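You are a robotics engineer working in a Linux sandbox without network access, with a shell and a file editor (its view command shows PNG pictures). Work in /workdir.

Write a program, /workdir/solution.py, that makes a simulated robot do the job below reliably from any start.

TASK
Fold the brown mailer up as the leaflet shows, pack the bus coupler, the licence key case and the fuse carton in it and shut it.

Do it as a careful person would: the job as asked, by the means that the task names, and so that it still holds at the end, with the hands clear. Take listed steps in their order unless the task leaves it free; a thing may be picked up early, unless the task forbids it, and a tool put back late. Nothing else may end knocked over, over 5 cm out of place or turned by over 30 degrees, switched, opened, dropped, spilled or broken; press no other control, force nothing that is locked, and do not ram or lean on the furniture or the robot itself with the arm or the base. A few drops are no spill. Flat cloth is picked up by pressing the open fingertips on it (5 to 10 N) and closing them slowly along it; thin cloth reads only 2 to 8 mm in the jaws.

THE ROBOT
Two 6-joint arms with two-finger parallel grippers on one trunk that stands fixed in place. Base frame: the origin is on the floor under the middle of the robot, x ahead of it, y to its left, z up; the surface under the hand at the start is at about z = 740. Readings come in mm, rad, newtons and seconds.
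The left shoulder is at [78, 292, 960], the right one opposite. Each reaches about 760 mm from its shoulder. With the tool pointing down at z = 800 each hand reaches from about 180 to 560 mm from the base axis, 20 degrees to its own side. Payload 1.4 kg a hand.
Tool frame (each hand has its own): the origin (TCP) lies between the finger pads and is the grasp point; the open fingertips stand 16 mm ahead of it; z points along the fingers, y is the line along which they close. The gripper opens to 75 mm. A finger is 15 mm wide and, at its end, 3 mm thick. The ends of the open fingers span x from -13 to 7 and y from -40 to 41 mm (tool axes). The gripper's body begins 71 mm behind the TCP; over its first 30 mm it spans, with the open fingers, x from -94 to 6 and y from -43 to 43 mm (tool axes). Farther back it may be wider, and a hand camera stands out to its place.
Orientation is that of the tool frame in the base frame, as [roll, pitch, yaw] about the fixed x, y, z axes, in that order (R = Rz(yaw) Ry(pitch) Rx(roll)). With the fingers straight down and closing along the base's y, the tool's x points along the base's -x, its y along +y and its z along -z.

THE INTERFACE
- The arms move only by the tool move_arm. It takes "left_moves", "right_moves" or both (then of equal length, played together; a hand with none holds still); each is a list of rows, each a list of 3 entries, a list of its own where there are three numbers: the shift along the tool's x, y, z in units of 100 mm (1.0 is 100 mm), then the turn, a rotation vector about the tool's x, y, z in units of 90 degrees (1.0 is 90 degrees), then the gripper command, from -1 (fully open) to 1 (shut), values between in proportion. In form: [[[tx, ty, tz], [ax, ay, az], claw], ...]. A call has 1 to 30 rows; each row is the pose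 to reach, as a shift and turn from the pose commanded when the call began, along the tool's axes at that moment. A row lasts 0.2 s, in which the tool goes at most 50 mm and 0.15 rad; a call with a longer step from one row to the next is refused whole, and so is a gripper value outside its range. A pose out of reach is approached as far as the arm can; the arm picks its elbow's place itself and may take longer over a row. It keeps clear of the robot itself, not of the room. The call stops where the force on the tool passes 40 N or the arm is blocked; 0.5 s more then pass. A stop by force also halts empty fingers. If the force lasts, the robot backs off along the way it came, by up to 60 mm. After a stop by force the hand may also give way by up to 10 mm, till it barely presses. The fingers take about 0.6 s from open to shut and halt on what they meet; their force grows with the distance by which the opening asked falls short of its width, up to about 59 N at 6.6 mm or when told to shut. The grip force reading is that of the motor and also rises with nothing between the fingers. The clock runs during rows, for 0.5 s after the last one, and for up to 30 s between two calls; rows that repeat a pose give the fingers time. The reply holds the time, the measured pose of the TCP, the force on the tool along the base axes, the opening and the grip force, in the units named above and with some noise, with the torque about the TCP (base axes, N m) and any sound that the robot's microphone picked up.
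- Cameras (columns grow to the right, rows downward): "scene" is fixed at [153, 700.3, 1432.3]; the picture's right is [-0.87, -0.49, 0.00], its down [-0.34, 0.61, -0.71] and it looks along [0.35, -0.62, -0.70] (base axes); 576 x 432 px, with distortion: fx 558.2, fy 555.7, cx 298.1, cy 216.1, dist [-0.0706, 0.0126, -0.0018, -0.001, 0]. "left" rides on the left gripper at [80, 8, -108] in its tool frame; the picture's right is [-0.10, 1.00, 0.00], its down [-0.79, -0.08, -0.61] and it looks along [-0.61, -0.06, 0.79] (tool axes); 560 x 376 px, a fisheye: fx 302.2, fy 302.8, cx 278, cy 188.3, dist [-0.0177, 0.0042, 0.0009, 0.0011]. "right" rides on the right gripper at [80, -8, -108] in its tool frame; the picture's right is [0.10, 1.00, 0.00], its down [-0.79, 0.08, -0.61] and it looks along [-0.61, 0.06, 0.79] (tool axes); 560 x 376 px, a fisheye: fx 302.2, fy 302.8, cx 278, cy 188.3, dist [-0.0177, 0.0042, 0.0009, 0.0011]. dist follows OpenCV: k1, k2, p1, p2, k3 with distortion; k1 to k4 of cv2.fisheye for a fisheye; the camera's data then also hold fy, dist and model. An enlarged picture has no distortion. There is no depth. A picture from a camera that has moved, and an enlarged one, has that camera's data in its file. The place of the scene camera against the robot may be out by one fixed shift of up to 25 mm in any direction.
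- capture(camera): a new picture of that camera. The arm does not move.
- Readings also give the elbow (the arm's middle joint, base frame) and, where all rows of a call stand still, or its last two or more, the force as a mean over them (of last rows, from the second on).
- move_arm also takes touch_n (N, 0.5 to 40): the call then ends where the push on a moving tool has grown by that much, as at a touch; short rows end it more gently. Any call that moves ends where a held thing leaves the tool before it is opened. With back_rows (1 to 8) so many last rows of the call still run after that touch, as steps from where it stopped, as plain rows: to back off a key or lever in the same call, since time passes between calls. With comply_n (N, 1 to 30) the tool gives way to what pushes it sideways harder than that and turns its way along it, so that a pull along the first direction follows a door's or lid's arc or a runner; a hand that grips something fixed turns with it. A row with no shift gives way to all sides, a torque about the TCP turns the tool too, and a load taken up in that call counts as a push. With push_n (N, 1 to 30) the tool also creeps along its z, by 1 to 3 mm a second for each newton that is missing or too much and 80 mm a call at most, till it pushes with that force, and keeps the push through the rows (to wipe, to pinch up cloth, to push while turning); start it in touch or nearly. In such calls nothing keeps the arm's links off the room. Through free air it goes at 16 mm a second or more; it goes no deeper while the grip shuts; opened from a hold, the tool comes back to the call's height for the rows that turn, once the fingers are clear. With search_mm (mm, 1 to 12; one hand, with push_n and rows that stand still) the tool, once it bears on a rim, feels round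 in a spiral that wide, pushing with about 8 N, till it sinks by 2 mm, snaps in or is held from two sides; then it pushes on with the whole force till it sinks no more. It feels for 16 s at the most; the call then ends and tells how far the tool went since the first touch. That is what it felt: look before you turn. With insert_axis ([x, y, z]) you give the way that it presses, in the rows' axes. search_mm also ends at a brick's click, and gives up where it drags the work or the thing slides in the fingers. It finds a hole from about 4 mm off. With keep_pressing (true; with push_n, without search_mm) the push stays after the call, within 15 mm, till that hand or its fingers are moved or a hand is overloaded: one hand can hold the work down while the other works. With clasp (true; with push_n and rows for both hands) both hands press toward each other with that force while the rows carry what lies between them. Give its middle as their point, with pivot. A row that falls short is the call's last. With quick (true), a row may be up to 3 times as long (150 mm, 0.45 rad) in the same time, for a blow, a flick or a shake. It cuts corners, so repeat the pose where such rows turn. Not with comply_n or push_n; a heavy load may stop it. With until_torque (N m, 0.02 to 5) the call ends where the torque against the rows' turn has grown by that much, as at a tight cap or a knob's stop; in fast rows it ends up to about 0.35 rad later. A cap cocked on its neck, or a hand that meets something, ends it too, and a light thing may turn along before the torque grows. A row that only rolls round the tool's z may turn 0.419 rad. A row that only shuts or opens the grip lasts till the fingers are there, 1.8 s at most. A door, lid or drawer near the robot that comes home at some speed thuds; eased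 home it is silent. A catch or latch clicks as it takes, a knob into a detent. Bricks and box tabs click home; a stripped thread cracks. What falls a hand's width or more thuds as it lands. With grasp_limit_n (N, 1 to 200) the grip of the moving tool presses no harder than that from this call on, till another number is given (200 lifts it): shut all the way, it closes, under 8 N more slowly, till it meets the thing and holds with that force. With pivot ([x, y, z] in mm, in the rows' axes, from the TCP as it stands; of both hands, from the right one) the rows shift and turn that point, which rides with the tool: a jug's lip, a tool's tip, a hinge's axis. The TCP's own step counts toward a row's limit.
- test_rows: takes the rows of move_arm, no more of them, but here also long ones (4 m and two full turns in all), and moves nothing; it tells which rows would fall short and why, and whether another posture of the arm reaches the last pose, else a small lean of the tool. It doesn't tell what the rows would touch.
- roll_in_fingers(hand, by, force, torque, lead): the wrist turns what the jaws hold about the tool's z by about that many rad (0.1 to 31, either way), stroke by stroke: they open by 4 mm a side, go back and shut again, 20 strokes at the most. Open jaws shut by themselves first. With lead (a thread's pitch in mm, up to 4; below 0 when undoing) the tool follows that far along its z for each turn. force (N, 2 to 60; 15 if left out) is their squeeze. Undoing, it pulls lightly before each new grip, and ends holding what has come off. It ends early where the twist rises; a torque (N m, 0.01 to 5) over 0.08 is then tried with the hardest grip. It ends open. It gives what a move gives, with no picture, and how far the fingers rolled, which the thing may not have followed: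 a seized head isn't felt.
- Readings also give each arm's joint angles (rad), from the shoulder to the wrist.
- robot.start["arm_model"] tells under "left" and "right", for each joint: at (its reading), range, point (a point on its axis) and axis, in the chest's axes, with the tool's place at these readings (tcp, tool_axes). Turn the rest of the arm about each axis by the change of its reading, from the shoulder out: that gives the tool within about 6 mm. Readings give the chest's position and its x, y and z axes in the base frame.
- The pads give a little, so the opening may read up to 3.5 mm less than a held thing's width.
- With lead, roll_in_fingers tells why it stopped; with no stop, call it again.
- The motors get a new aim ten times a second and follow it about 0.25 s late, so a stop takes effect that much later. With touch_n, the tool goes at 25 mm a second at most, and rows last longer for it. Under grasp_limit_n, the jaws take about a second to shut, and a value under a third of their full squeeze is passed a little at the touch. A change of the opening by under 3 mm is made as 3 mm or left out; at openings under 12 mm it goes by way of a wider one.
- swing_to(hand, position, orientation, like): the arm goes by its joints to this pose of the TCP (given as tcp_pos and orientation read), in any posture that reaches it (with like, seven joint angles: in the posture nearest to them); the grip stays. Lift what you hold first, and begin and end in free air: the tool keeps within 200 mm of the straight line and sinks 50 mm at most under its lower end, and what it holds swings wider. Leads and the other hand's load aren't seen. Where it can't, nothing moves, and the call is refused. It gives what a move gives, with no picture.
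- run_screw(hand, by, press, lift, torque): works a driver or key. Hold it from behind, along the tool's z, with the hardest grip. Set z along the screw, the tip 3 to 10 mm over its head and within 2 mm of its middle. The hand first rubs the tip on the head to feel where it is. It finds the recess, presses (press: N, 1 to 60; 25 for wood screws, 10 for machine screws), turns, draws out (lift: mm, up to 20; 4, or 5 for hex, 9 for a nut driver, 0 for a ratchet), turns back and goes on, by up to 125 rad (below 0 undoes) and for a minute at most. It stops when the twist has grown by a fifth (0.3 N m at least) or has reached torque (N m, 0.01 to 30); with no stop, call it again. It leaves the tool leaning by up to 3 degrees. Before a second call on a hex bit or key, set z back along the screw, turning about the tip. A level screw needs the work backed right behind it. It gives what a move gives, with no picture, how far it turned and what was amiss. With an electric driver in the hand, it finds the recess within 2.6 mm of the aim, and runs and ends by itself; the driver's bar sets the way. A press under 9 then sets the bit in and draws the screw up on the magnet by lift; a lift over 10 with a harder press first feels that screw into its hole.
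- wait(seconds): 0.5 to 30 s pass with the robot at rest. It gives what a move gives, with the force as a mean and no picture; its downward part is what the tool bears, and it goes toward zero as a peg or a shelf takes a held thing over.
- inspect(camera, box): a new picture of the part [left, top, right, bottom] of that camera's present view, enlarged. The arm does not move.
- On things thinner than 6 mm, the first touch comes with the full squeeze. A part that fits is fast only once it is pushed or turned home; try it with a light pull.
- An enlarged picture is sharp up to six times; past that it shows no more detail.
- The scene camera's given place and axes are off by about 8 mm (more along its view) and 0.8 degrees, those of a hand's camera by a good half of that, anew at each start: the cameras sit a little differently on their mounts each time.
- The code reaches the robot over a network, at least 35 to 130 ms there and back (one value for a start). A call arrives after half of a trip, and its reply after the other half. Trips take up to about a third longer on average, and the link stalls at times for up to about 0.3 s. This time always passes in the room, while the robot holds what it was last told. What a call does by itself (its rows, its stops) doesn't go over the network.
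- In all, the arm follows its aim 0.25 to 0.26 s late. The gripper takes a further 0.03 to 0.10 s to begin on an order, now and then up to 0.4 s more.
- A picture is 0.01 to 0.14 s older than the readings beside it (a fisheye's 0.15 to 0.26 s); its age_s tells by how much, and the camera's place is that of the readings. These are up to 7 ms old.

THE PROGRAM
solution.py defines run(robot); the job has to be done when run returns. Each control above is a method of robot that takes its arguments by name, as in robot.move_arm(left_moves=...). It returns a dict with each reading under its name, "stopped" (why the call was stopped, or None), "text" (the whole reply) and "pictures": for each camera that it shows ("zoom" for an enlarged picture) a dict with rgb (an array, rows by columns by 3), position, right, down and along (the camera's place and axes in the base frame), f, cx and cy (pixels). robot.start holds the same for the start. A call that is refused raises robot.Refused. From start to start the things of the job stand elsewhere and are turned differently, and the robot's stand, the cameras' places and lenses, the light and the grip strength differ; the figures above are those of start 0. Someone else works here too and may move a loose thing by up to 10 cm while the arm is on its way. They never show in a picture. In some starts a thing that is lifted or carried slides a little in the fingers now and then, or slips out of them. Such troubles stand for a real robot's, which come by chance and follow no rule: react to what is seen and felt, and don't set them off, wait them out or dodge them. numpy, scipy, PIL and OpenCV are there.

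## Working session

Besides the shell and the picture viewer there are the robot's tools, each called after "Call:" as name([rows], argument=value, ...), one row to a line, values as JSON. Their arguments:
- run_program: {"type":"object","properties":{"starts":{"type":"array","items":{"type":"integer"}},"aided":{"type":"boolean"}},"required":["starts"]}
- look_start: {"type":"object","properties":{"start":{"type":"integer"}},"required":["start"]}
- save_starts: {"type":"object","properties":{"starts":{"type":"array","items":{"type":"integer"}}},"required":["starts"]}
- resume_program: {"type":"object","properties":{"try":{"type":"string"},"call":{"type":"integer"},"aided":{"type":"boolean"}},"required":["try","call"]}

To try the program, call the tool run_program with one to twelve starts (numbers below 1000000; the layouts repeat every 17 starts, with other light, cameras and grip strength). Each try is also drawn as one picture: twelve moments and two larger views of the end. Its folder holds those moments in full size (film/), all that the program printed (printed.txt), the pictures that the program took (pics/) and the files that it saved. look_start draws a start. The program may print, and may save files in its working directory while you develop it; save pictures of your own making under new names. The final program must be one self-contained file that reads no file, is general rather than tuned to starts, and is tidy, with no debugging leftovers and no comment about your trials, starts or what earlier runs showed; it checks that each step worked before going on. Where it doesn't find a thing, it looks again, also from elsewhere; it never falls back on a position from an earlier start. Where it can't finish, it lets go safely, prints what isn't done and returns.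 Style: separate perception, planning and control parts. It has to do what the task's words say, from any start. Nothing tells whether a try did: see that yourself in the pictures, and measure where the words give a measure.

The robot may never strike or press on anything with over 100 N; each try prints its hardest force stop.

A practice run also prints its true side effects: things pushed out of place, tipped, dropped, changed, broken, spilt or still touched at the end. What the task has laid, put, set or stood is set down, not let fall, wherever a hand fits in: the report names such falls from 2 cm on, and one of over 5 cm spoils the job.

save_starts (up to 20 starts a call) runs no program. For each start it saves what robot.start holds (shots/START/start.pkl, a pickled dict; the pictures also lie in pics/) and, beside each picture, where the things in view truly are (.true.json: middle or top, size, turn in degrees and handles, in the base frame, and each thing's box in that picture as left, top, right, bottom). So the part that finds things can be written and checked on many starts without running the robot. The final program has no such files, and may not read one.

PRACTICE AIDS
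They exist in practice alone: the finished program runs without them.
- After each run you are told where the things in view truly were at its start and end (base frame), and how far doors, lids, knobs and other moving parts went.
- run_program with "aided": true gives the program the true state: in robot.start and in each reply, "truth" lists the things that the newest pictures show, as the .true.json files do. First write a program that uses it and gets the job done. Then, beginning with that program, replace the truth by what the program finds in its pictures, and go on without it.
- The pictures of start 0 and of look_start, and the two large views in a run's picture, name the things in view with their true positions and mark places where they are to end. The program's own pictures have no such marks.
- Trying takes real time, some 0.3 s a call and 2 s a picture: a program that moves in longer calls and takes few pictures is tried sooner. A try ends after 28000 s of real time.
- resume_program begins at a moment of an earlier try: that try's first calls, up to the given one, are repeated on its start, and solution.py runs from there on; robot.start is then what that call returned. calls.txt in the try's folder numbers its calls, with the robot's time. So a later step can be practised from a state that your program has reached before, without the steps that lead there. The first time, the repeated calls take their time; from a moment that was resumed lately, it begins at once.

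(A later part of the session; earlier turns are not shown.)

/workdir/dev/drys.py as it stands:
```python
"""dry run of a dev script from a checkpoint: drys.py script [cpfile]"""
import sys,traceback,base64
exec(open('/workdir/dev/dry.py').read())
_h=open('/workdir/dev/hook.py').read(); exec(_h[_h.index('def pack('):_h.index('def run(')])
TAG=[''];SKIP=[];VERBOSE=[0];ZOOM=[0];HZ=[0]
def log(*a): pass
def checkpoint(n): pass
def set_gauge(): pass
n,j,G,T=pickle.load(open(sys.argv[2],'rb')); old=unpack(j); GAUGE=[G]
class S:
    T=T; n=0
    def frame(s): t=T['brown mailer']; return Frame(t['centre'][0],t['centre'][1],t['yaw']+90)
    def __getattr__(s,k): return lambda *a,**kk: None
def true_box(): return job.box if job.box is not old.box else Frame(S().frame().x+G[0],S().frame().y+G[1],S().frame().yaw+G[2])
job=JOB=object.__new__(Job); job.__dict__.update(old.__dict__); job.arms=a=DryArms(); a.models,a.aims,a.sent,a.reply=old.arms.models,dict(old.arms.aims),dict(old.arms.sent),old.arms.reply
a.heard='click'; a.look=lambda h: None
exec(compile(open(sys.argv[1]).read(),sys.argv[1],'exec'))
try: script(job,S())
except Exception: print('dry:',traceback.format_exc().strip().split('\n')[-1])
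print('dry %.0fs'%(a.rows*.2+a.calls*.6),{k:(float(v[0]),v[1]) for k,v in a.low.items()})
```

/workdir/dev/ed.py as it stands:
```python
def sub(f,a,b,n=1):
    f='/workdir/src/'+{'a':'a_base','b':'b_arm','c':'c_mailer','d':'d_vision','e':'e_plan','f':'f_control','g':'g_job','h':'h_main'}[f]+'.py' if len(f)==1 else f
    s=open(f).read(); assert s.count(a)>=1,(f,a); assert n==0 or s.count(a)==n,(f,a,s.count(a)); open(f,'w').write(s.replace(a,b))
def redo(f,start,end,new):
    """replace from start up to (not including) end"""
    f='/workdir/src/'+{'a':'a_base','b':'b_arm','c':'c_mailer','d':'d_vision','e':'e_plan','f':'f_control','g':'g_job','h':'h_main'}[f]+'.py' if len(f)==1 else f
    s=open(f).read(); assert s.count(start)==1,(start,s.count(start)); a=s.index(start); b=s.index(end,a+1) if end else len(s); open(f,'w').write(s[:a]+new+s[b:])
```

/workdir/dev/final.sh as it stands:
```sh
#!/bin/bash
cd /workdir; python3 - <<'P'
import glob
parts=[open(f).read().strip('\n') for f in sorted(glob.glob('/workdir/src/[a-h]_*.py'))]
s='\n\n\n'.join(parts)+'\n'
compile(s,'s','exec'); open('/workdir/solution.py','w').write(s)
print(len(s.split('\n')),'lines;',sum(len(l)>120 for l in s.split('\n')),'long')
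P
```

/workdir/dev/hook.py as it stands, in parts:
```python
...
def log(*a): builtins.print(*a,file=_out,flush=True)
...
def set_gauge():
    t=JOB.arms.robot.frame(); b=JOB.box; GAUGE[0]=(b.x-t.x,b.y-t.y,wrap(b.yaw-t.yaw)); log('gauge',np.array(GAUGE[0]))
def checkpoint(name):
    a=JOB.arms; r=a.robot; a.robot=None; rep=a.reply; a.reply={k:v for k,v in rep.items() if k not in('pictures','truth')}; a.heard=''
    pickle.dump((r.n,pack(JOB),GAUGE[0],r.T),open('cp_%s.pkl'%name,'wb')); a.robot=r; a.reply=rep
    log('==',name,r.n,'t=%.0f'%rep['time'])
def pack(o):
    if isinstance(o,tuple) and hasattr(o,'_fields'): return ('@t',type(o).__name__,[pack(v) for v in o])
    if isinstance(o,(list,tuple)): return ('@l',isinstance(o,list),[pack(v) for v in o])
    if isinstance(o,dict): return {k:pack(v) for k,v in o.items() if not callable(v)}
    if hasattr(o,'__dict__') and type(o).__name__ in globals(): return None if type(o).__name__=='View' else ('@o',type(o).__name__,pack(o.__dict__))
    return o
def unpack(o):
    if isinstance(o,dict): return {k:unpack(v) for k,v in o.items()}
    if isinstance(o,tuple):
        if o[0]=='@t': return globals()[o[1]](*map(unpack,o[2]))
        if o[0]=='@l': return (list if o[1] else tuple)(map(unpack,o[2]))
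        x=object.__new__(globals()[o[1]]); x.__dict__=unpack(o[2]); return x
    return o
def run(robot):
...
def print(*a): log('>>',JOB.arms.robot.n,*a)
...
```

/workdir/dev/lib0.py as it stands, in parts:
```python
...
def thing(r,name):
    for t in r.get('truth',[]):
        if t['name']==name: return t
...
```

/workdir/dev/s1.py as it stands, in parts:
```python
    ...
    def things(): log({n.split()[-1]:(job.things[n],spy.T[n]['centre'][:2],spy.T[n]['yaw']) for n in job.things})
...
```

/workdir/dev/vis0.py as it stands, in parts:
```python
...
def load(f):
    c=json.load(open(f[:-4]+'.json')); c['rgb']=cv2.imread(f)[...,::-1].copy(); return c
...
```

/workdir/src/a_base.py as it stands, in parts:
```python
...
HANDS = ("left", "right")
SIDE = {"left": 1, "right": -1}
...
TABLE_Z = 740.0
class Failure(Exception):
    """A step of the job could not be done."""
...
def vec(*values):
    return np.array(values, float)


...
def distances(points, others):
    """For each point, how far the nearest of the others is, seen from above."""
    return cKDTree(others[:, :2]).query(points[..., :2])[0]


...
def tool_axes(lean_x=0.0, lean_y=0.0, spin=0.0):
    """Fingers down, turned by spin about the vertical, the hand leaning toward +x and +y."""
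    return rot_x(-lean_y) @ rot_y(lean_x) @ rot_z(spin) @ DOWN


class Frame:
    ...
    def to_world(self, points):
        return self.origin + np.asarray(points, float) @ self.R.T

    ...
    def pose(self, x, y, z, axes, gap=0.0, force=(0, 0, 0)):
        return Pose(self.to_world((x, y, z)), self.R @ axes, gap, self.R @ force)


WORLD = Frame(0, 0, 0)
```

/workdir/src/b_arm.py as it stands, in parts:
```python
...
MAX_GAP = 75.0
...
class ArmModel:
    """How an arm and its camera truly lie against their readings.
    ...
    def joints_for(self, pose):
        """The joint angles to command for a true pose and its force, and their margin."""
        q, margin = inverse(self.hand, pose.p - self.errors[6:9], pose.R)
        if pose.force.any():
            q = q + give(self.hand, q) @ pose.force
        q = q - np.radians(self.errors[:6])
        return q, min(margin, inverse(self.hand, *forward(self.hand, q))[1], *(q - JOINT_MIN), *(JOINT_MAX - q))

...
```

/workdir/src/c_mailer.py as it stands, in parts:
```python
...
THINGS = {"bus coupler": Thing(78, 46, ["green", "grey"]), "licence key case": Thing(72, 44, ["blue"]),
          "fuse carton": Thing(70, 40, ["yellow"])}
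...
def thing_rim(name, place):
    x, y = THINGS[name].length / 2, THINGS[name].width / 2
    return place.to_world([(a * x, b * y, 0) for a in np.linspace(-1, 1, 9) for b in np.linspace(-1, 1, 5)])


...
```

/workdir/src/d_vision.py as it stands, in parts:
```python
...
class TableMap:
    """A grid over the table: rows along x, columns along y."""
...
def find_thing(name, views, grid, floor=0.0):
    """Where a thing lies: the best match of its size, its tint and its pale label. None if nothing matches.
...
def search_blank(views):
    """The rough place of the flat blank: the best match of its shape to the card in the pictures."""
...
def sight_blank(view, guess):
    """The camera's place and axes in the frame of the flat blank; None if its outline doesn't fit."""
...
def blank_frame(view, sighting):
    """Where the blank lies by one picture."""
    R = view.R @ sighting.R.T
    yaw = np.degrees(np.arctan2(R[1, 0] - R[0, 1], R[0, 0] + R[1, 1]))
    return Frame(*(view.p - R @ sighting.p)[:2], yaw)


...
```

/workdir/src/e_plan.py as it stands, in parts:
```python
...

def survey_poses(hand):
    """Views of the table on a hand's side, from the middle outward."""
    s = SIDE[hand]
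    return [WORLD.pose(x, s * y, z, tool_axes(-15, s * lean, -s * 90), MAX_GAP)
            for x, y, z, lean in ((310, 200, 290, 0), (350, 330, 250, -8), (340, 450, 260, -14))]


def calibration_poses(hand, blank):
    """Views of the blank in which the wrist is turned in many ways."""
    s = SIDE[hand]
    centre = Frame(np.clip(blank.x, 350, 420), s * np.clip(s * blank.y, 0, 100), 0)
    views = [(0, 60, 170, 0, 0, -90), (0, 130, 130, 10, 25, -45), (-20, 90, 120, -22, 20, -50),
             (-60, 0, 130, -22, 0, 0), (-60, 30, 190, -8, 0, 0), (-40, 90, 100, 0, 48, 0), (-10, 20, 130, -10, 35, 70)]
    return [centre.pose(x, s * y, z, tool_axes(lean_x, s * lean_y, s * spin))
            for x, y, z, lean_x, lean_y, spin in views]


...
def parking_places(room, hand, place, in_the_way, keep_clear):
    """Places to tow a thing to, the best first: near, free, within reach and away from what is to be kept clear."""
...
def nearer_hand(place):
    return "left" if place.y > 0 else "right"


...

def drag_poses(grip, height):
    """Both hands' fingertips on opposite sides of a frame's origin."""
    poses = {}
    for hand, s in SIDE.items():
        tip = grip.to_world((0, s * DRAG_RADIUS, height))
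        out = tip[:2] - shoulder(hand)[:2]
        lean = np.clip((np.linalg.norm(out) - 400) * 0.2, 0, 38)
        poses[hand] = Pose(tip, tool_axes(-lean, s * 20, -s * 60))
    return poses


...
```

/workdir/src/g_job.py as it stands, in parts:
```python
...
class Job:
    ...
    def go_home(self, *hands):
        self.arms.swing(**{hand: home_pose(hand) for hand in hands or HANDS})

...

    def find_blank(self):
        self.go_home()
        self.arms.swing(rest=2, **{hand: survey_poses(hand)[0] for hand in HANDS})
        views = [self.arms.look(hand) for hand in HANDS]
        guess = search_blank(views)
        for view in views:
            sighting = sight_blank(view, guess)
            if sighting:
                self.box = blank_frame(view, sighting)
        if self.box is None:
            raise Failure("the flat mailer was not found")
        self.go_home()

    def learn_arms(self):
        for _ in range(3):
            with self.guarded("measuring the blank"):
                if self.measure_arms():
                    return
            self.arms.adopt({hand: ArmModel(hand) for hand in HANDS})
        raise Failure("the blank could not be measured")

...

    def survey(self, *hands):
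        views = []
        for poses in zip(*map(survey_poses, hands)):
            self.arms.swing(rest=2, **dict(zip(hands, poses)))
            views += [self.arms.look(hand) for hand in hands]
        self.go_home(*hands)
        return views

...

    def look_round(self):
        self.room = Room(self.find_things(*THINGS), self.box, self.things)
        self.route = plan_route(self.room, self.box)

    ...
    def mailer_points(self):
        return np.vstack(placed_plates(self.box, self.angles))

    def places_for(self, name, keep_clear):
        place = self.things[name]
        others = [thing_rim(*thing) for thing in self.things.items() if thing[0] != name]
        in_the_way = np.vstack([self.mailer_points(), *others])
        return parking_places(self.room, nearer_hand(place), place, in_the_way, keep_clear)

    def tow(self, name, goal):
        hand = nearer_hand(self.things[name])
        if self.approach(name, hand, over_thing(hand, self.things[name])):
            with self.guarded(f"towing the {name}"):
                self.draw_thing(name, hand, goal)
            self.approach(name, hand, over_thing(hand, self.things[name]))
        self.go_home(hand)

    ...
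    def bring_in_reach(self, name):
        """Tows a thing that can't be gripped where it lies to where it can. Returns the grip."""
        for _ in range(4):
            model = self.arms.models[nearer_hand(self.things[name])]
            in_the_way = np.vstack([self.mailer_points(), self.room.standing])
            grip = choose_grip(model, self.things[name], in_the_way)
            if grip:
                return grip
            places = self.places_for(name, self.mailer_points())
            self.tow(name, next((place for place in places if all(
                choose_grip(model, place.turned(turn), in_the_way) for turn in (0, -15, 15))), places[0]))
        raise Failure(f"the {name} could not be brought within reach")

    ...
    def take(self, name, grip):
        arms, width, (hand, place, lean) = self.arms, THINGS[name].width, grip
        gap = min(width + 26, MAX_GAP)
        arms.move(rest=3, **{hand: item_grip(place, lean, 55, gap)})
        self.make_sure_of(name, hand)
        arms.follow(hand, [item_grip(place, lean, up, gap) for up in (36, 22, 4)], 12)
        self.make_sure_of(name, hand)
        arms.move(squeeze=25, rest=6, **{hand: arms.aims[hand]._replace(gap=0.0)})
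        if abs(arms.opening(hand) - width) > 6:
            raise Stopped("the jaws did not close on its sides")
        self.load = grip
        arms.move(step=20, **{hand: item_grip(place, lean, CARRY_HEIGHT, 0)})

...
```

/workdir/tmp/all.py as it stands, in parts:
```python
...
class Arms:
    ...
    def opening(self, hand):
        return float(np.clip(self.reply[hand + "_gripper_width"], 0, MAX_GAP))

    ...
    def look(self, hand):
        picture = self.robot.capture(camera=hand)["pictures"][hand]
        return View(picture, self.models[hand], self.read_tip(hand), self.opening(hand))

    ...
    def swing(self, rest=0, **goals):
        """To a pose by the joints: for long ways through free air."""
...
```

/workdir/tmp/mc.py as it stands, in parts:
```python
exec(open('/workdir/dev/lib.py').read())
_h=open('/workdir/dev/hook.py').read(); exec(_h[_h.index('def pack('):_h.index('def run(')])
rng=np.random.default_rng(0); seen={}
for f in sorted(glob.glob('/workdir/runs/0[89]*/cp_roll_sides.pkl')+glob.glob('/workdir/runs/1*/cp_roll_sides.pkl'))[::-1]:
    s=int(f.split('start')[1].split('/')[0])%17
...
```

```bash
cd /workdir; cat src/c_mailer.py; cat dev/ed.py; cat dev/build.py; cat dev/s2.py
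```

```text
# ======================================================================================
# Models of the mailer and of what goes in it
# ======================================================================================
# The mailer's frame lies under the middle of the base: x toward the lid, y along the front wall, z up.

CARD = 3.0
BASE_X, BASE_Y = 51.5, 88.3
WALL = 70.0
EAR_Y = 85.0
TOP_Y, INNER_Y, FLAP_END = 159.3, 166.0, 232.5
LID_X, TUCK_X, TUCK_END = 122.9, 222.0, 284.0
WING_Y = 77.0

Panel = namedtuple("Panel", "parent hinge axis outline")


def mirrored(half):
    """An outline that is symmetric in y, from its half at positive y."""
    return [*half, *[(x, -y) for x, y in half[::-1] if y != 0]]


def make_panels():
    notch = [(-111, 0), (-114, 7.5), (-121.5, 10.5)]
    panels = {
        "base": Panel(None, None, None, mirrored([(-BASE_X, BASE_Y), (BASE_X, BASE_Y)])),
        "front": Panel("base", (-BASE_X, 0), (0, 1), mirrored([*notch, (-121.5, EAR_Y), (-BASE_X, EAR_Y)])),
        "back": Panel("base", (BASE_X, 0), (0, -1), mirrored([(BASE_X, EAR_Y), (LID_X, EAR_Y)])),
        "lid": Panel("back", (LID_X, 0), (0, -1), mirrored([(LID_X, WING_Y), (TUCK_X, WING_Y)])),
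        "tuck": Panel("lid", (TUCK_X, 0), (0, -1),
                      mirrored([(TUCK_X, 72), (262, 72), (273, 69), (281, 61), (TUCK_END, 50)])),
    }
    ear = [(53.8, EAR_Y), (53.8, 127.5), (57.5, 131), (104, 131), (118.5, 106.5), (119.5, EAR_Y)]
    wing = [(123.5, WING_Y), (125.5, 89), (131, 103), (141, 117), (153, 128), (165, 137.5), (192, 137.5),
            (213, WING_Y)]
    flaps = {
        "front ear": ("front", EAR_Y, [(-x, y) for x, y in ear]),
        "back ear": ("back", EAR_Y, ear),
        "wing": ("lid", WING_Y, wing),
        "outer": ("base", BASE_Y, [(-52.5, BASE_Y), (-52.5, TOP_Y), (52.5, TOP_Y), (52.5, BASE_Y)]),
        "top": ("{} outer", TOP_Y, [(-48.5, TOP_Y), (-48.3, INNER_Y), (48.3, INNER_Y), (48.5, TOP_Y)]),
        "inner": ("{} top", INNER_Y, [(-48.3, INNER_Y), (-45.5, FLAP_END), (-10, FLAP_END), (-8, 235.5),
                                      (8, 235.5), (10, FLAP_END), (45.5, FLAP_END), (48.3, INNER_Y)]),
    }
    for hand, s in SIDE.items():
        for name, (parent, hinge, outline) in flaps.items():
            panels[f"{hand} {name}"] = Panel(parent.format(hand), (0, s * hinge), (s, 0),
                                             [(x, s * y) for x, y in outline])
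    return panels


PANELS = make_panels()
SHUT = dict.fromkeys(PANELS, 90.0)
SMALL_FLAPS = [name for name in PANELS if name.endswith(("front", "ear", "wing", "tuck"))]

# Where a folded crease comes to rest, and the least angle that will do for the steps after it.
Rest = namedtuple("Rest", "usual least")
RESTS = {"back": Rest(85, 60), "front": Rest(83, 55), "ear": Rest(88, 72), "outer": Rest(90, 72), "top": Rest(90, 65),
         "inner": Rest(90, 65), "wing": Rest(91, 80), "tuck": Rest(66, 54), "lid": Rest(90, 80)}


def rest_of(crease):
    return RESTS[crease.split()[-1]]


def ears_of(hand):
    return [f"{hand} back ear", f"{hand} front ear"]


def possible_angles(crease):
    return range(-15, 94 if crease.endswith(("lid", "outer")) else 121, 4)


def fold(angles):
    """For each panel, the turn and shift that take it from the flat blank to these crease angles."""
    places = {}
    for name, panel in PANELS.items():
        if panel.parent is None:
            places[name] = np.eye(3), np.zeros(3)
            continue
        R, t = places[panel.parent]
        turn = from_rotvec(np.radians(angles.get(name, 0.0)) * vec(*panel.axis, 0))
        hinge = vec(*panel.hinge, CARD / 2)
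        places[name] = R @ turn, t + R @ (hinge - turn @ hinge)
    return places


def crease_moment(length, angle):
    """The moment (N mm) that it takes to fold a fresh crease on at angle."""
    return 1.1 * length * np.radians(min(angle, 0.4 * angle + 8))


def rim_points(outline, spacing):
    """Points along an outline, clear of its corners, with the outward normal at each."""
    corners = np.array(outline, float)
    ahead = np.roll(corners, -1, axis=0)
    sense = np.sign(np.sum(corners[:, 0] * ahead[:, 1] - corners[:, 1] * ahead[:, 0]))
    points, normals = [], []
    for a, b in zip(corners, ahead):
        length = np.linalg.norm(b - a)
        if length > 9:
            count = max(1, int((length - 6) / spacing))
            along = (b - a) / length
            points += [a + along * (3 + (length - 6) * (i + 0.5) / count) for i in range(count)]
            normals += [sense * vec(along[1], -along[0])] * count
    return np.array(points), np.array(normals)


def inside(outline, points):
    """Which of the points lie inside an outline."""
    corners = np.array(outline, float)
    result = np.zeros(len(points), bool)
    for a, b in zip(corners, np.roll(corners, -1, axis=0)):
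        if a[1] != b[1]:
            crossing = a[0] + (points[:, 1] - a[1]) * (b[0] - a[0]) / (b[1] - a[1])
            result ^= ((a[1] > points[:, 1]) != (b[1] > points[:, 1])) & (points[:, 0] < crossing)
    return result


def on_blank(points):
    return np.any([inside(panel.outline, points) for panel in PANELS.values()], axis=0)


def blank_rim():
    """Points on the upper rim of the flat blank, with outward normals."""
    points, normals = map(np.vstack, zip(*[rim_points(panel.outline, 4) for panel in PANELS.values()]))
    free = ~on_blank(points + 2 * normals) & ~on_blank(points + 6 * normals)
    return (np.column_stack([points[free], np.full(free.sum(), CARD)]),
            np.column_stack([normals[free], np.zeros(free.sum())]))


BLANK_RIM = blank_rim()


def plate(outline):
    """Points round both faces of a panel, and the direction of the rim at each (none at the corners)."""
    points, normals = rim_points(outline, 7)
    points, along = np.vstack([points, outline]), np.vstack([normals[:, ::-1] * (1, -1), np.zeros_like(outline)])
    return (np.vstack([np.column_stack([points, np.full(len(points), z)]) for z in (0, CARD)]),
            np.tile(np.column_stack([along, np.zeros(len(along))]), (2, 1)))


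PLATES = {name: plate(panel.outline) for name, panel in PANELS.items()}


def placed_plates(box, angles, step=0.0):
    """The plates' points in the base frame, moved along their rims by step."""
    return [box.to_world((PLATES[name][0] + step * PLATES[name][1]) @ R.T + t) for name, (R, t) in fold(angles).items()]


def free_rim(name):
    """The indices of those of all plates' points that lie on a panel, away from its hinge."""
    first = sum(len(PLATES[other][0]) for other in list(PANELS)[:list(PANELS).index(name)])
    offsets, (along_x, along_y) = PLATES[name][0][:, :2] - PANELS[name].hinge, PANELS[name].axis
    return first + np.flatnonzero(np.abs(offsets @ (along_y, -along_x)) > 10)


Thing = namedtuple("Thing", "length width tints")
THINGS = {"bus coupler": Thing(78, 46, ["green", "grey"]), "licence key case": Thing(72, 44, ["blue"]),
          "fuse carton": Thing(70, 40, ["yellow"])}
THING_HEIGHT = 16.0


def thing_rim(name, place):
    x, y = THINGS[name].length / 2, THINGS[name].width / 2
    return place.to_world([(a * x, b * y, 0) for a in np.linspace(-1, 1, 9) for b in np.linspace(-1, 1, 5)])


def thing_top(name, place):
    return place.origin + 0.8 * (thing_rim(name, place) - place.origin) + vec(0, 0, THING_HEIGHT)


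def flat_side(hand, box):
    """Points on a side flap while it lies on the table."""
    return box.to_world([(x, SIDE[hand] * (BASE_Y + y), CARD) for x in range(-35, 36, 10) for y in range(40, 121, 10)])
def sub(f,a,b,n=1):
    f='/workdir/src/'+{'a':'a_base','b':'b_arm','c':'c_mailer','d':'d_vision','e':'e_plan','f':'f_control','g':'g_job','h':'h_main'}[f]+'.py' if len(f)==1 else f
    s=open(f).read(); assert s.count(a)>=1,(f,a); assert n==0 or s.count(a)==n,(f,a,s.count(a)); open(f,'w').write(s.replace(a,b))
def redo(f,start,end,new):
    """replace from start up to (not including) end"""
    f='/workdir/src/'+{'a':'a_base','b':'b_arm','c':'c_mailer','d':'d_vision','e':'e_plan','f':'f_control','g':'g_job','h':'h_main'}[f]+'.py' if len(f)==1 else f
    s=open(f).read(); assert s.count(start)==1,(start,s.count(start)); a=s.index(start); b=s.index(end,a+1) if end else len(s); open(f,'w').write(s[:a]+new+s[b:])
"""build.py script.py [RUN[_startS] checkpoint]"""
import sys,glob,base64,pickle
src=''.join(open(f).read() for f in sorted(glob.glob('/workdir/src/[a-h]_*.py')))
state=None
if len(sys.argv)>2:
    f=sorted(glob.glob('/workdir/runs/%s*/cp_%s.pkl'%(sys.argv[2].zfill(3),sys.argv[3])))[0]; b=open(f,'rb').read(); state=base64.b64encode(b).decode()
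    print('resume',f.split('/')[3],pickle.loads(b)[0])
out=src+open('/workdir/dev/hook.py').read()+'\nSTATE=%r\n'%state+open(sys.argv[1]).read()
compile(out,'s','exec'); open('/workdir/solution.py','w').write(out)
if len(sys.argv)>2:
    import subprocess; sys.stdout.flush(); subprocess.run(['python3','/workdir/dev/drys.py',sys.argv[1],f])
def script(job,spy): stages(job,spy,ALL)
```

```bash
cd /workdir; cat dev/hook.py | cut -c1-220; cat dev/lib.py | cut -c1-200
```

```text
# ---------------- dev harness
import pickle,base64,builtins,traceback
np.set_printoptions(suppress=True,precision=1,linewidth=220)
_out=open('out.txt','w')
def log(*a): builtins.print(*a,file=_out,flush=True)
SHORT={'front wall':'F','back wall':'B','lid':'L','tuck flap':'T'}
SKIP=[]
class Spy:
    def __init__(s,robot,n=0): s.r=robot; s.n=n; s.start=robot.start; s.T={}; s.scene=None; s.take(robot.start); s.L=[]
    def take(s,r):
        for t in r.get('truth',[]): s.T[t['name']]=t
        s.fresh={t['name'] for t in r.get('truth',[])}
    def __getattr__(s,k):
        f=getattr(s.r,k)
        if not callable(f) or k=='Refused': return f
        def g(**a):
            r=f(**a); s.n+=1; s.take(r); s.reply=r
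            if k=='move_arm': s.L.append((s.n,{k:v for k,v in r.items() if k!='pictures'}))
            return r
        return g
    def angles(s,skip=SKIP):
        return ' '.join('%s=%.0f'%(SHORT.get(n[13:],''.join(w[0] for w in n.split()[2:])),t['now']) for n,t in sorted(s.T.items()) if 'now' in t and abs(t['now'])>1.5 and n in s.fresh and not any(k in n for k in skip))
    def frame(s):
        t=s.T['brown mailer']; return Frame(t['centre'][0],t['centre'][1],t['yaw']+90)
    def zoom(s,p,half):
        if s.scene is None: s.scene=s.capture(camera='scene')['pictures']['scene']
        c=s.scene; d=np.asarray(p)-c['position']; z=d@c['along']; x,y=d@c['right']/z,d@c['down']/z
        k=1+c['dist'][0]*(x*x+y*y); u,v=c['cx']+c['f']*x*k,c['cy']+c['fy']*y*k; w=half*c['f']/z
        H,W=c['rgb'].shape[:2]; u=np.clip(u,w,W-w); v=np.clip(v,w*.75,H-w*.75)
        s.inspect(camera='scene',box=[int(u-w),int(v-w*.75),int(u+w),int(v+w*.75)])
VERBOSE=[False]; ZOOM=[None]; GAUGE=[None]; HZ=[None]
_play=Arms._play
WANT={}
def AIM(self,h,rows): return WANT[h].p
_move,_swing=Arms.move,Arms.swing
def spy_move(self,*a,**k):
    WANT.update({h:(k[h] if isinstance(k[h],Pose) else k[h][-1]) for h in HANDS if h in k}); return _move(self,*a,**k)
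def spy_swing(self,*a,**k):
    WANT.update({h:k[h] for h in HANDS if h in k}); return _swing(self,*a,**k)
Arms.move,Arms.swing=spy_move,spy_swing
def spy_play(self,rows,rest,**o):
    try: _play(self,rows,rest,**o)
    finally:
        r=self.robot
        if r.L: r.L[-1][1]['cmd']={h:inverse(h,*self.sent[h])[0] for h in HANDS}
        if VERBOSE[0] and JOB.box:
            f=JOB.box; m=r.T.get('brown mailer')
            s=' '.join('%s %s d%s F%s'%(h[0],np.round(f.to_local(self.tip(h).p)).astype(int),np.round(f.R.T@(self.tip(h).p-AIM(self,h,rows))).astype(int),np.round(f.R.T@self.push(h),1))+(' g%.0f/%.0f'%(rows[h][-1].gap,se
            snd=[l for l in self.reply['text'].split('\n') if any(w in l for w in ('sound','click','hear','thud','stopped','short'))]
            log(r.n,s,'|',r.angles(),'|',m and '%s %.0f'%(np.round(f.to_local(m['centre'])).astype(int),wrap(m['yaw']+90-f.yaw))+(' tilt %s'%m['tilt'] if m['tilt'] else ''),*snd)
        if ZOOM[0] and JOB.box and min(self.tip(h).p[2] for h in rows)<TABLE_Z+ZOOM[0][2]: r.zoom(JOB.box.to_world(ZOOM[0][0]),ZOOM[0][1])
        if HZ[0]:
            h,w=HZ[0]; r.inspect(camera=h,box=[max(0,278-w),max(0,164-int(w*.75)),min(560,278+w),min(376,164+int(w*.75))]) if w else r.capture(camera=h)
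Arms._play=spy_play
_look=Arms.look
LOOKS=[]; TAG=['']
def spy_look(self,hand):
    r=self.robot; v=_look(self,hand)
    LOOKS.append(dict(tag=TAG[0],n=r.n,hand=hand,pic={**r.reply['pictures'][hand],'rgb':cv2.imencode('.png',r.reply['pictures'][hand]['rgb'])[1]},tip=self.read_tip(hand),errors=self.models[hand].errors,gap=self.opening(h
        other=tuple(self.tip(OTHER[hand])),T={k:dict(t) for k,t in r.T.items()},fresh=set(r.fresh),gauge=GAUGE[0],box=JOB.box and (JOB.box.x,JOB.box.y,JOB.box.yaw)))
    return v
Arms.look=spy_look
def true_box():
    """truth in the calibrated gauge"""
    t=JOB.arms.robot.frame(); g=GAUGE[0]
    return Frame(t.x+g[0],t.y+g[1],t.yaw+g[2])
def set_gauge():
    t=JOB.arms.robot.frame(); b=JOB.box; GAUGE[0]=(b.x-t.x,b.y-t.y,wrap(b.yaw-t.yaw)); log('gauge',np.array(GAUGE[0]))
def checkpoint(name):
    a=JOB.arms; r=a.robot; a.robot=None; rep=a.reply; a.reply={k:v for k,v in rep.items() if k not in('pictures','truth')}; a.heard=''
    pickle.dump((r.n,pack(JOB),GAUGE[0],r.T),open('cp_%s.pkl'%name,'wb')); a.robot=r; a.reply=rep
    log('==',name,r.n,'t=%.0f'%rep['time'])
def pack(o):
    if isinstance(o,tuple) and hasattr(o,'_fields'): return ('@t',type(o).__name__,[pack(v) for v in o])
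    if isinstance(o,(list,tuple)): return ('@l',isinstance(o,list),[pack(v) for v in o])
    if isinstance(o,dict): return {k:pack(v) for k,v in o.items() if not callable(v)}
    if hasattr(o,'__dict__') and type(o).__name__ in globals(): return None if type(o).__name__=='View' else ('@o',type(o).__name__,pack(o.__dict__))
    return o
def unpack(o):
    if isinstance(o,dict): return {k:unpack(v) for k,v in o.items()}
    if isinstance(o,tuple):
        if o[0]=='@t': return globals()[o[1]](*map(unpack,o[2]))
        if o[0]=='@l': return (list if o[1] else tuple)(map(unpack,o[2]))
        x=object.__new__(globals()[o[1]]); x.__dict__=unpack(o[2]); return x
    return o
def run(robot):
    global JOB
    spy=Spy(robot); JOB=Job(spy)
    if STATE:
        n,j,GAUGE[0],T=pickle.loads(base64.b64decode(STATE)); old=unpack(j); JOB.arms.__dict__.update({k:v for k,v in old.arms.__dict__.items() if k!='robot'})
        JOB.__dict__.update({k:v for k,v in old.__dict__.items() if k!='arms'}); spy.n=n; spy.T={**T,**spy.T}
    try: script(JOB,spy)
    except Exception: log('FAIL',spy.n,traceback.format_exc().strip().split('\n')[-1],[(f.name,f.lineno) for f in traceback.extract_tb(__import__('sys').exc_info()[2])][-5:])
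    pickle.dump(spy.L,open('log.pkl','wb')); pickle.dump(LOOKS,open('looks.pkl','wb'))
def short(n): return {'front':'F','back':'B','lid':'L','tuck':'T'}.get(n,''.join(w[0] for w in n.split()))
def true_angles(spy): return {n[13:].replace('wall top','top').replace('lid wing','wing').replace(' wall','').replace(' flap',''):t['now'] for n,t in spy.T.items() if 'now' in t}
_observe=Job.observe
def spy_observe(self,hand,creases=()):
    r=self.arms.robot; TAG[0]='obs'; v=_observe(self,hand,creases); TAG[0]=''; b=self.box; A=true_angles(r)
    t=true_box() if GAUGE[0] and r.T else b
    log('obs',r.n,hand[0],'%.0f,%.0f,%.0f'%(b.x,b.y,b.yaw),'e%.0f,%.0f,%.0f'%(b.x-t.x,b.y-t.y,wrap(b.yaw-t.yaw)),' '.join('%s%.0f/%.0f'%(short(c),self.angles[c],A.get(c,-99)) for c in dict.fromkeys(['back','front','lid',
    return v
Job.observe=spy_observe
def print(*a): log('>>',JOB.arms.robot.n,*a)
_letgo=Job.let_go
def spy_letgo(self):
    import sys; log('let_go',self.arms.robot.n,str(sys.exc_info()[1])[:90]); _letgo(self)
Job.let_go=spy_letgo
def stages(job,spy,names):
    for n in names:
        getattr(job,n)()
        if n=='make_room':
            job.slide_blank(job.route.sideways); set_gauge(); log([len(g) for g in job.groups],job.route,job.things)
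        if n=='pack_things': log(*[job.box.to_local(spy.T[k]['centre']) for k in THINGS if k in spy.T])
        checkpoint(n)
ALL='make_room raise_ends turn_in_ears roll_sides pack_things fold_flaps shut'.split()
Frame.__repr__=lambda s:'(%.1f, %.1f, %.1f deg)'%(s.x,s.y,s.yaw)
import glob
exec(''.join(open(f).read() for f in sorted(glob.glob('/workdir/src/[a-h]_*.py'))))
np.set_printoptions(suppress=True,precision=2,linewidth=200)
import pickle
def looks(run):
    out=pickle.load(open(glob.glob('/workdir/runs/%s*/looks.pkl'%run)[0],'rb'))
    for l in out: l['pic']['rgb']=cv2.imdecode(l['pic']['rgb'],1)
    return out
def view_of(l): return View(l['pic'],ArmModel(l['hand'],l['errors']),l['tip'],l['gap'])
Frame.__repr__=lambda s:'(%.1f, %.1f, %.1f deg)'%(s.x,s.y,s.yaw)
import json
def view_file(png,gap=75.):
    """a View from a saved picture, with the nominal arm model"""
    pic=json.load(open(png[:-4]+'.json')); pic['rgb']=cv2.imread(png)[...,::-1]; hand='left' if 'left' in png.split('/')[-1] else 'right'; s=SIDE[hand]
    A=np.column_stack([pic['right'],pic['down'],pic['along']]); B=np.column_stack([(-.1*s,1,0),(-.79,-.08*s,-.61),(-.61,-.06*s,.79)])
    R=Rotation.from_matrix(A@np.linalg.inv(B)).as_matrix(); p=vec(*pic['position'])-R@vec(80,8*s,-108-16)
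    return View(pic,ArmModel(hand),(p,R),gap)
```

```bash
cd /workdir; cat > tmp/room.py <<'P'
exec(open('/workdir/dev/lib.py').read())
_h=open('/workdir/dev/hook.py').read(); exec(_h[_h.index('def pack('):_h.index('def run(')])
seen={}
for f in sorted(glob.glob('/workdir/runs/0[89]*/cp_roll_sides.pkl')+glob.glob('/workdir/runs/1*/cp_roll_sides.pkl'))[::-1]:
    s=int(f.split('start')[1].split('/')[0])%17
    if s not in seen: seen[s]=f
for s,f in sorted(seen.items()):
    J=unpack(pickle.load(open(f,'rb'))[1]); M=J.mailer_points(); out=[]
    names=list(J.things)
    for i,name in enumerate(names):
        pl=J.things[name]; gap=min(THINGS[name].width+26,75)
        tips=pl.to_world([(x,k*(gap/2+3),0) for x in (-12,0,12) for k in (1,-1)])
        o=[thing_rim(n,J.things[n]) for n in names[i+1:]]
        out.append('%s o%.0f m%.0f s%.0f'%(pl,distances(tips,np.vstack(o)).min() if o else 999,distances(tips,M).min(),distances(tips,J.room.standing).min()))
    print(s,*out,sep=' | ')
P
python3 tmp/room.py
python3 - <<'P'
import cv2,numpy as np
d='/workdir/runs/106_start164/pics/'
import glob
fs=[f for f in sorted(glob.glob(d+'*_right.png')) if 300<=int(f.split('/')[-1][:3])<=400]
print([f.split('/')[-1] for f in fs])
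P
```

```text
0 | (572.0, -251.0, 82.0 deg) o268 m121 s68 | (243.0, -197.0, -90.0 deg) o569 m117 s112 | (504.0, 367.0, -10.0 deg) o999 m194 s59
1 | (268.0, -217.0, 6.0 deg) o310 m109 s89 | (632.0, -208.0, 26.0 deg) o535 m145 s90 | (561.0, 398.0, -86.0 deg) o999 m258 s48
2 | (290.0, -277.0, 86.0 deg) o197 m167 s102 | (549.0, -263.0, -90.0 deg) o581 m130 s81 | (583.0, 355.0, 10.0 deg) o999 m224 s23
3 | (517.0, -296.0, 22.0 deg) o161 m130 s75 | (290.0, -277.0, 22.0 deg) o633 m158 s134 | (612.0, 331.0, -34.0 deg) o999 m211 s9
4 | (364.0, -322.0, 6.0 deg) o197 m175 s55 | (603.0, -230.0, 26.0 deg) o557 m126 s87 | (591.0, 397.0, 22.0 deg) o999 m252 s1
5 | (294.0, -277.0, -34.0 deg) o252 m152 s101 | (609.0, -232.0, 74.0 deg) o514 m133 s74 | (639.0, 337.0, -42.0 deg) o999 m231 s88
6 | (303.0, -290.0, 14.0 deg) o274 m159 s54 | (620.0, -221.0, 34.0 deg) o515 m137 s118 | (530.0, 357.0, 30.0 deg) o999 m203 s18
8 | (270.0, -374.0, 22.0 deg) o223 m254 s56 | (543.0, -311.0, 62.0 deg) o476 m153 s140 | (563.0, 231.0, -62.0 deg) o999 m96 s51
9 | (284.0, -260.0, -38.0 deg) o262 m142 s107 | (618.0, -219.0, 14.0 deg) o550 m138 s55 | (687.0, 397.0, -26.0 deg) o999 m301 s25
10 | (603.0, -234.0, -14.0 deg) o267 m143 s33 | (286.0, -262.0, 74.0 deg) o645 m169 s78 | (586.0, 372.0, 50.0 deg) o999 m246 s60
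11 | (297.0, -302.0, 18.0 deg) o94 m180 s73 | (435.0, -311.0, -86.0 deg) o545 m160 s82 | (604.0, 271.0, 26.0 deg) o999 m170 s59
12 | (292.0, -277.0, 58.0 deg) o244 m174 s76 | (594.0, -245.0, -78.0 deg) o635 m142 s43 | (552.0, 445.0, -66.0 deg) o999 m289 s1
13 | (285.0, -254.0, 70.0 deg) o160 m163 s87 | (514.0, -292.0, 58.0 deg) o585 m125 s69 | (486.0, 359.0, -86.0 deg) o999 m209 s43
14 | (333.0, -365.0, -66.0 deg) o46 m229 s106 | (453.0, -341.0, 14.0 deg) o548 m173 s79 | (654.0, 252.0, 30.0 deg) o999 m211 s31
15 | (669.0, -192.0, 22.0 deg) o20 m160 s123 | (654.0, -278.0, -54.0 deg) o623 m198 s46 | (492.0, 379.0, 34.0 deg) o999 m210 s2
16 | (300.0, -354.0, -86.0 deg) o71 m242 s53 | (447.0, -308.0, 50.0 deg) o524 m146 s71 | (591.0, 265.0, 34.0 deg) o999 m159 s55
['307_right.png', '320_right.png', '322_right.png', '324_right.png', '332_right.png', '334_right.png', '338_right.png', '354_right.png', '357_right.png', '359_right.png', '363_right.png', '366_right.png', '369_right.png', '372_right.png', '374_right.png', '378_right.png', '387_right.png', '389_right.png', '391_right.png', '395_right.png', '398_right.png']
```

```bash
cd /workdir; python3 - <<'P'
import glob,json
H={}
for f in glob.glob('shots/*/pics/*scene*.true.json')+glob.glob('shots/*/*scene*.true.json'):
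    d=json.load(open(f)); d=d if isinstance(d,list) else d.get('things',d)
    for t in d:
        if 'size' in t and 'centre' in t: H[t['name']]=(t['size'],round(t['centre'][2]+t['size'][2]/2-740))
for k,v in sorted(H.items(),key=lambda kv:-kv[1][1])[:14]: print(k,v)
P
cat > tmp/p2.py <<'P'
exec(open('/workdir/dev/lib.py').read())
for hand in ('left',):
    s=SIDE[hand]; m=ArmModel(hand)
    for x,y,z,lx,ly,sp in ((310,200,290,-15,0,-90),(350,330,250,-15,-8,-90),(340,450,260,-15,-14,-90),(440,270,250,-32,0,-90),(430,400,240,-32,-10,-90),(260,300,260,0,0,-90),(250,300,250,5,10,-90),(420,300,250,-32,0,-45),(420,400,250,-35,-10,-60)):
        p=WORLD.pose(x,s*y,z,tool_axes(lx,s*ly,s*sp),75)
        cam=p.p+p.R@vec(80,8*s,-124); al=p.R@vec(-.61,-.06*s,.79)
        print((x,y,z,lx,ly,sp),round(m.joints_for(p)[1],2),'cam',cam.round(),'looks at',(cam+al*(TABLE_Z-cam[2])/al[2]).round())
P
python3 tmp/p2.py
```

```text
earplugs ([44.0, 44.0, 45.0], 44)
folded blue t-shirt ([215.0, 244.0, 21.0], 20)
bus coupler ([78.0, 46.0, 16.0], 16)
licence key case ([72.0, 44.0, 16.0], 16)
fuse carton ([70.0, 40.0, 16.0], 16)
brown mailer ([176.0, 103.0, 3.0], 2)
(310, 200, 290, -15, 0, -90) 0.19 cam [ 286.  280. 1152.] looks at [363. -43. 740.]
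(350, 330, 250, -15, -8, -90) 0.41 cam [ 326.  392. 1122.] looks at [391. 171. 740.]
(340, 450, 260, -15, -14, -90) 0.16 cam [ 316.  498. 1138.] looks at [380. 320. 740.]
(440, 270, 250, -32, 0, -90) 0.71 cam [ 381.  350. 1099.] looks at [569.  38. 740.]
(430, 400, 240, -32, -10, -90) 0.3 cam [ 371.  460. 1102.] looks at [538. 243. 740.]
(260, 300, 260, 0, 0, -90) 0.05 cam [ 268.  380. 1124.] looks at [239.  83. 740.]
(250, 300, 250, 5, 10, -90) -0.0 cam [ 269.  400. 1097.] looks at [200.   4. 740.]
(420, 300, 250, -32, 0, -45) 0.76 cam [ 311.  362. 1068.] looks at [841.  27. 740.]
(420, 400, 250, -35, -10, -60) 0.81 cam [ 322.  458. 1084.] looks at [706. 189. 740.]
```

```bash
cd /workdir; grep -n "survey\|find_things\|find_blank" src/*.py | cut -c1-150; cat > tmp/e.py <<'P'
exec(open('/workdir/dev/ed.py').read())
redo('e','def survey_poses(hand):','def calibration_poses','''def survey_poses(hand, farther=False):
    """Views of the table on a hand's side, from the middle outward."""
    s, (ahead, forward_lean) = SIDE[hand], (100, -32) if farther else (0, -15)
    return [WORLD.pose(x + ahead, s * y, z, tool_axes(forward_lean, s * lean, -s * 90), MAX_GAP)
            for x, y, z, lean in ((310, 200, 290, 0), (350, 330, 250, -8), (340, 450, 260, -14))]


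''')
sub('e','''def drag_poses(grip, height):''','''def grip_gap(name):
    return min(THINGS[name].width + 26, MAX_GAP)


def fingers_fit(name, place, neighbours):
    """Whether the open fingertips find room on both sides of a thing."""
    tips = [(x, s * (grip_gap(name) / 2 + 3), 0) for x in (-12, 0, 12) for s in (1, -1)]
    return distances(place.to_world(tips), neighbours).min() > 12


def drag_poses(grip, height):''')
redo('g','    def find_blank(self):','    def learn_arms','''    def look_with_both(self, poses):
        self.arms.swing(rest=2, **dict(zip(HANDS, poses)))
        return [self.arms.look(hand) for hand in HANDS]

    def find_blank(self):
        self.go_home()
        for poses in zip(*map(survey_poses, HANDS)):
            views = self.look_with_both(poses)
            guess = search_blank(views)
            for view in reversed(views):
                sighting = sight_blank(view, guess)
                if sighting:
                    self.box = blank_frame(view, sighting)
                    self.go_home()
                    return
        raise Failure("the flat mailer was not found")

''')
redo('g','    def survey(self, *hands):','    def look_round','''    def survey(self, farther):
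        views = []
        for poses in zip(*(survey_poses(hand, farther) for hand in HANDS)):
            views += self.look_with_both(poses)
        self.go_home()
        return views

    def find_things(self, *names):
        """Looks where the things that are left to pack lie, and again from elsewhere if a named one is missing."""
        views, missing = [], list(names)
        for farther in (False, True):
            latest = self.survey(farther)
            views += latest
            found = {name: find_thing(name, latest, TableMap(3.0)) for name in THINGS if name in (*names, *self.things)}
            self.things.update({name: place for name, place in found.items() if place})
            missing = [name for name in missing if found[name] is None]
            if not missing:
                return views
        raise Failure(f"the {' and the '.join(missing)} could not be found")

''')
redo('g','    def places_for(self','    def tow(self','''    def neighbours(self, name):
        """Points of the mailer and of the other things that are left to pack."""
        return np.vstack([self.mailer_points(), *(thing_rim(*thing) for thing in self.things.items() if thing[0] != name)])

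    def places_for(self, name, keep_clear):
        place = self.things[name]
        return parking_places(self.room, nearer_hand(place), place, self.neighbours(name), keep_clear)

''')
sub('g','''        return np.vstack([self.mailer_points(), *(thing_rim(*thing) for thing in self.things.items() if thing[0] != name)])
''','''        others = [thing_rim(*thing) for thing in self.things.items() if thing[0] != name]
        return np.vstack([self.mailer_points(), *others])
''')
sub('g','''            if grip:
                return grip''','''            if grip and fingers_fit(name, self.things[name], self.neighbours(name)):
                return grip''')
sub('g','''        arms, width, (hand, place, lean) = self.arms, THINGS[name].width, grip
        gap = min(width + 26, MAX_GAP)
''','''        arms, gap, (hand, place, lean) = self.arms, grip_gap(name), grip
''')
sub('g','abs(arms.opening(hand) - width) > 6','abs(arms.opening(hand) - THINGS[name].width) > 6')
P
python3 tmp/e.py; cat > tmp/p3.py <<'P'
exec(open('/workdir/dev/lib.py').read())
for hand in HANDS: print([round(ArmModel(hand).joints_for(p)[1],2) for p in survey_poses(hand,True)])
P
python3 tmp/p3.py; dev/final.sh; grep -n "capture\|move_arm" runs/106_start164/calls.txt | sed -n '300,330p' | tr '\n' ';'
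```

```text
src/e_plan.py:20:def survey_poses(hand):
src/g_job.py:32:    def find_blank(self):
src/g_job.py:34:        self.arms.swing(rest=2, **{hand: survey_poses(hand)[0] for hand in HANDS})
src/g_job.py:55:        self.find_blank()
src/g_job.py:98:    def survey(self, *hands):
src/g_job.py:100:        for poses in zip(*map(survey_poses, hands)):
src/g_job.py:106:    def find_things(self, *names):
src/g_job.py:107:        views = self.survey(*HANDS)
src/g_job.py:115:        self.room = Room(self.find_things(*THINGS), self.box, self.things)
src/g_job.py:124:            self.find_things(name)
src/g_job.py:585:            self.find_things(name)
[np.float64(0.6), np.float64(0.52), np.float64(0.15)]
[np.float64(0.6), np.float64(0.52), np.float64(0.15)]
2065 lines; 0 long
306:306 675.5 s move_arm;307:307 676.9 s move_arm;308:308 680.7 s move_arm;309:309 680.8 s capture;310:310 683.0 s move_arm;311:311 683.1 s capture;312:312 684.9 s move_arm;313:313 685.0 s capture;314:314 687.4 s move_arm;315:315 692.1 s move_arm;316:316 692.2 s capture;317:317 692.3 s capture;318:318 694.1 s move_arm;319:319 694.2 s capture;320:320 694.3 s capture;321:321 696.1 s move_arm;322:322 696.2 s capture;323:323 696.3 s capture;324:324 699.5 s move_arm;325:325 704.5 s move_arm;326:326 704.5 s capture;327:327 706.5 s move_arm;328:328 706.6 s capture;329:329 707.6 s move_arm;330:330 708.6 s move_arm;331:331 709.6 s move_arm;332:332 709.7 s capture;333:333 713.2 s move_arm;334:334 715.0 s move_arm;335:335 716.3 s move_arm;336:336 717.9 s move_arm;
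```

```bash
cd /workdir
cat > dev/s11.py <<'P'
def script(job,spy):
    job.learn_arms(); job.look_round(); set_gauge(); log(job.room.edge,job.route,job.things); checkpoint('a')
    views=job.survey(True)
    for n in THINGS: log(n,find_thing(n,views,TableMap(3.0)),spy.T[n]['centre'])
P
cd dev; python3 build.py s11.py
```

```text
(no output)
```

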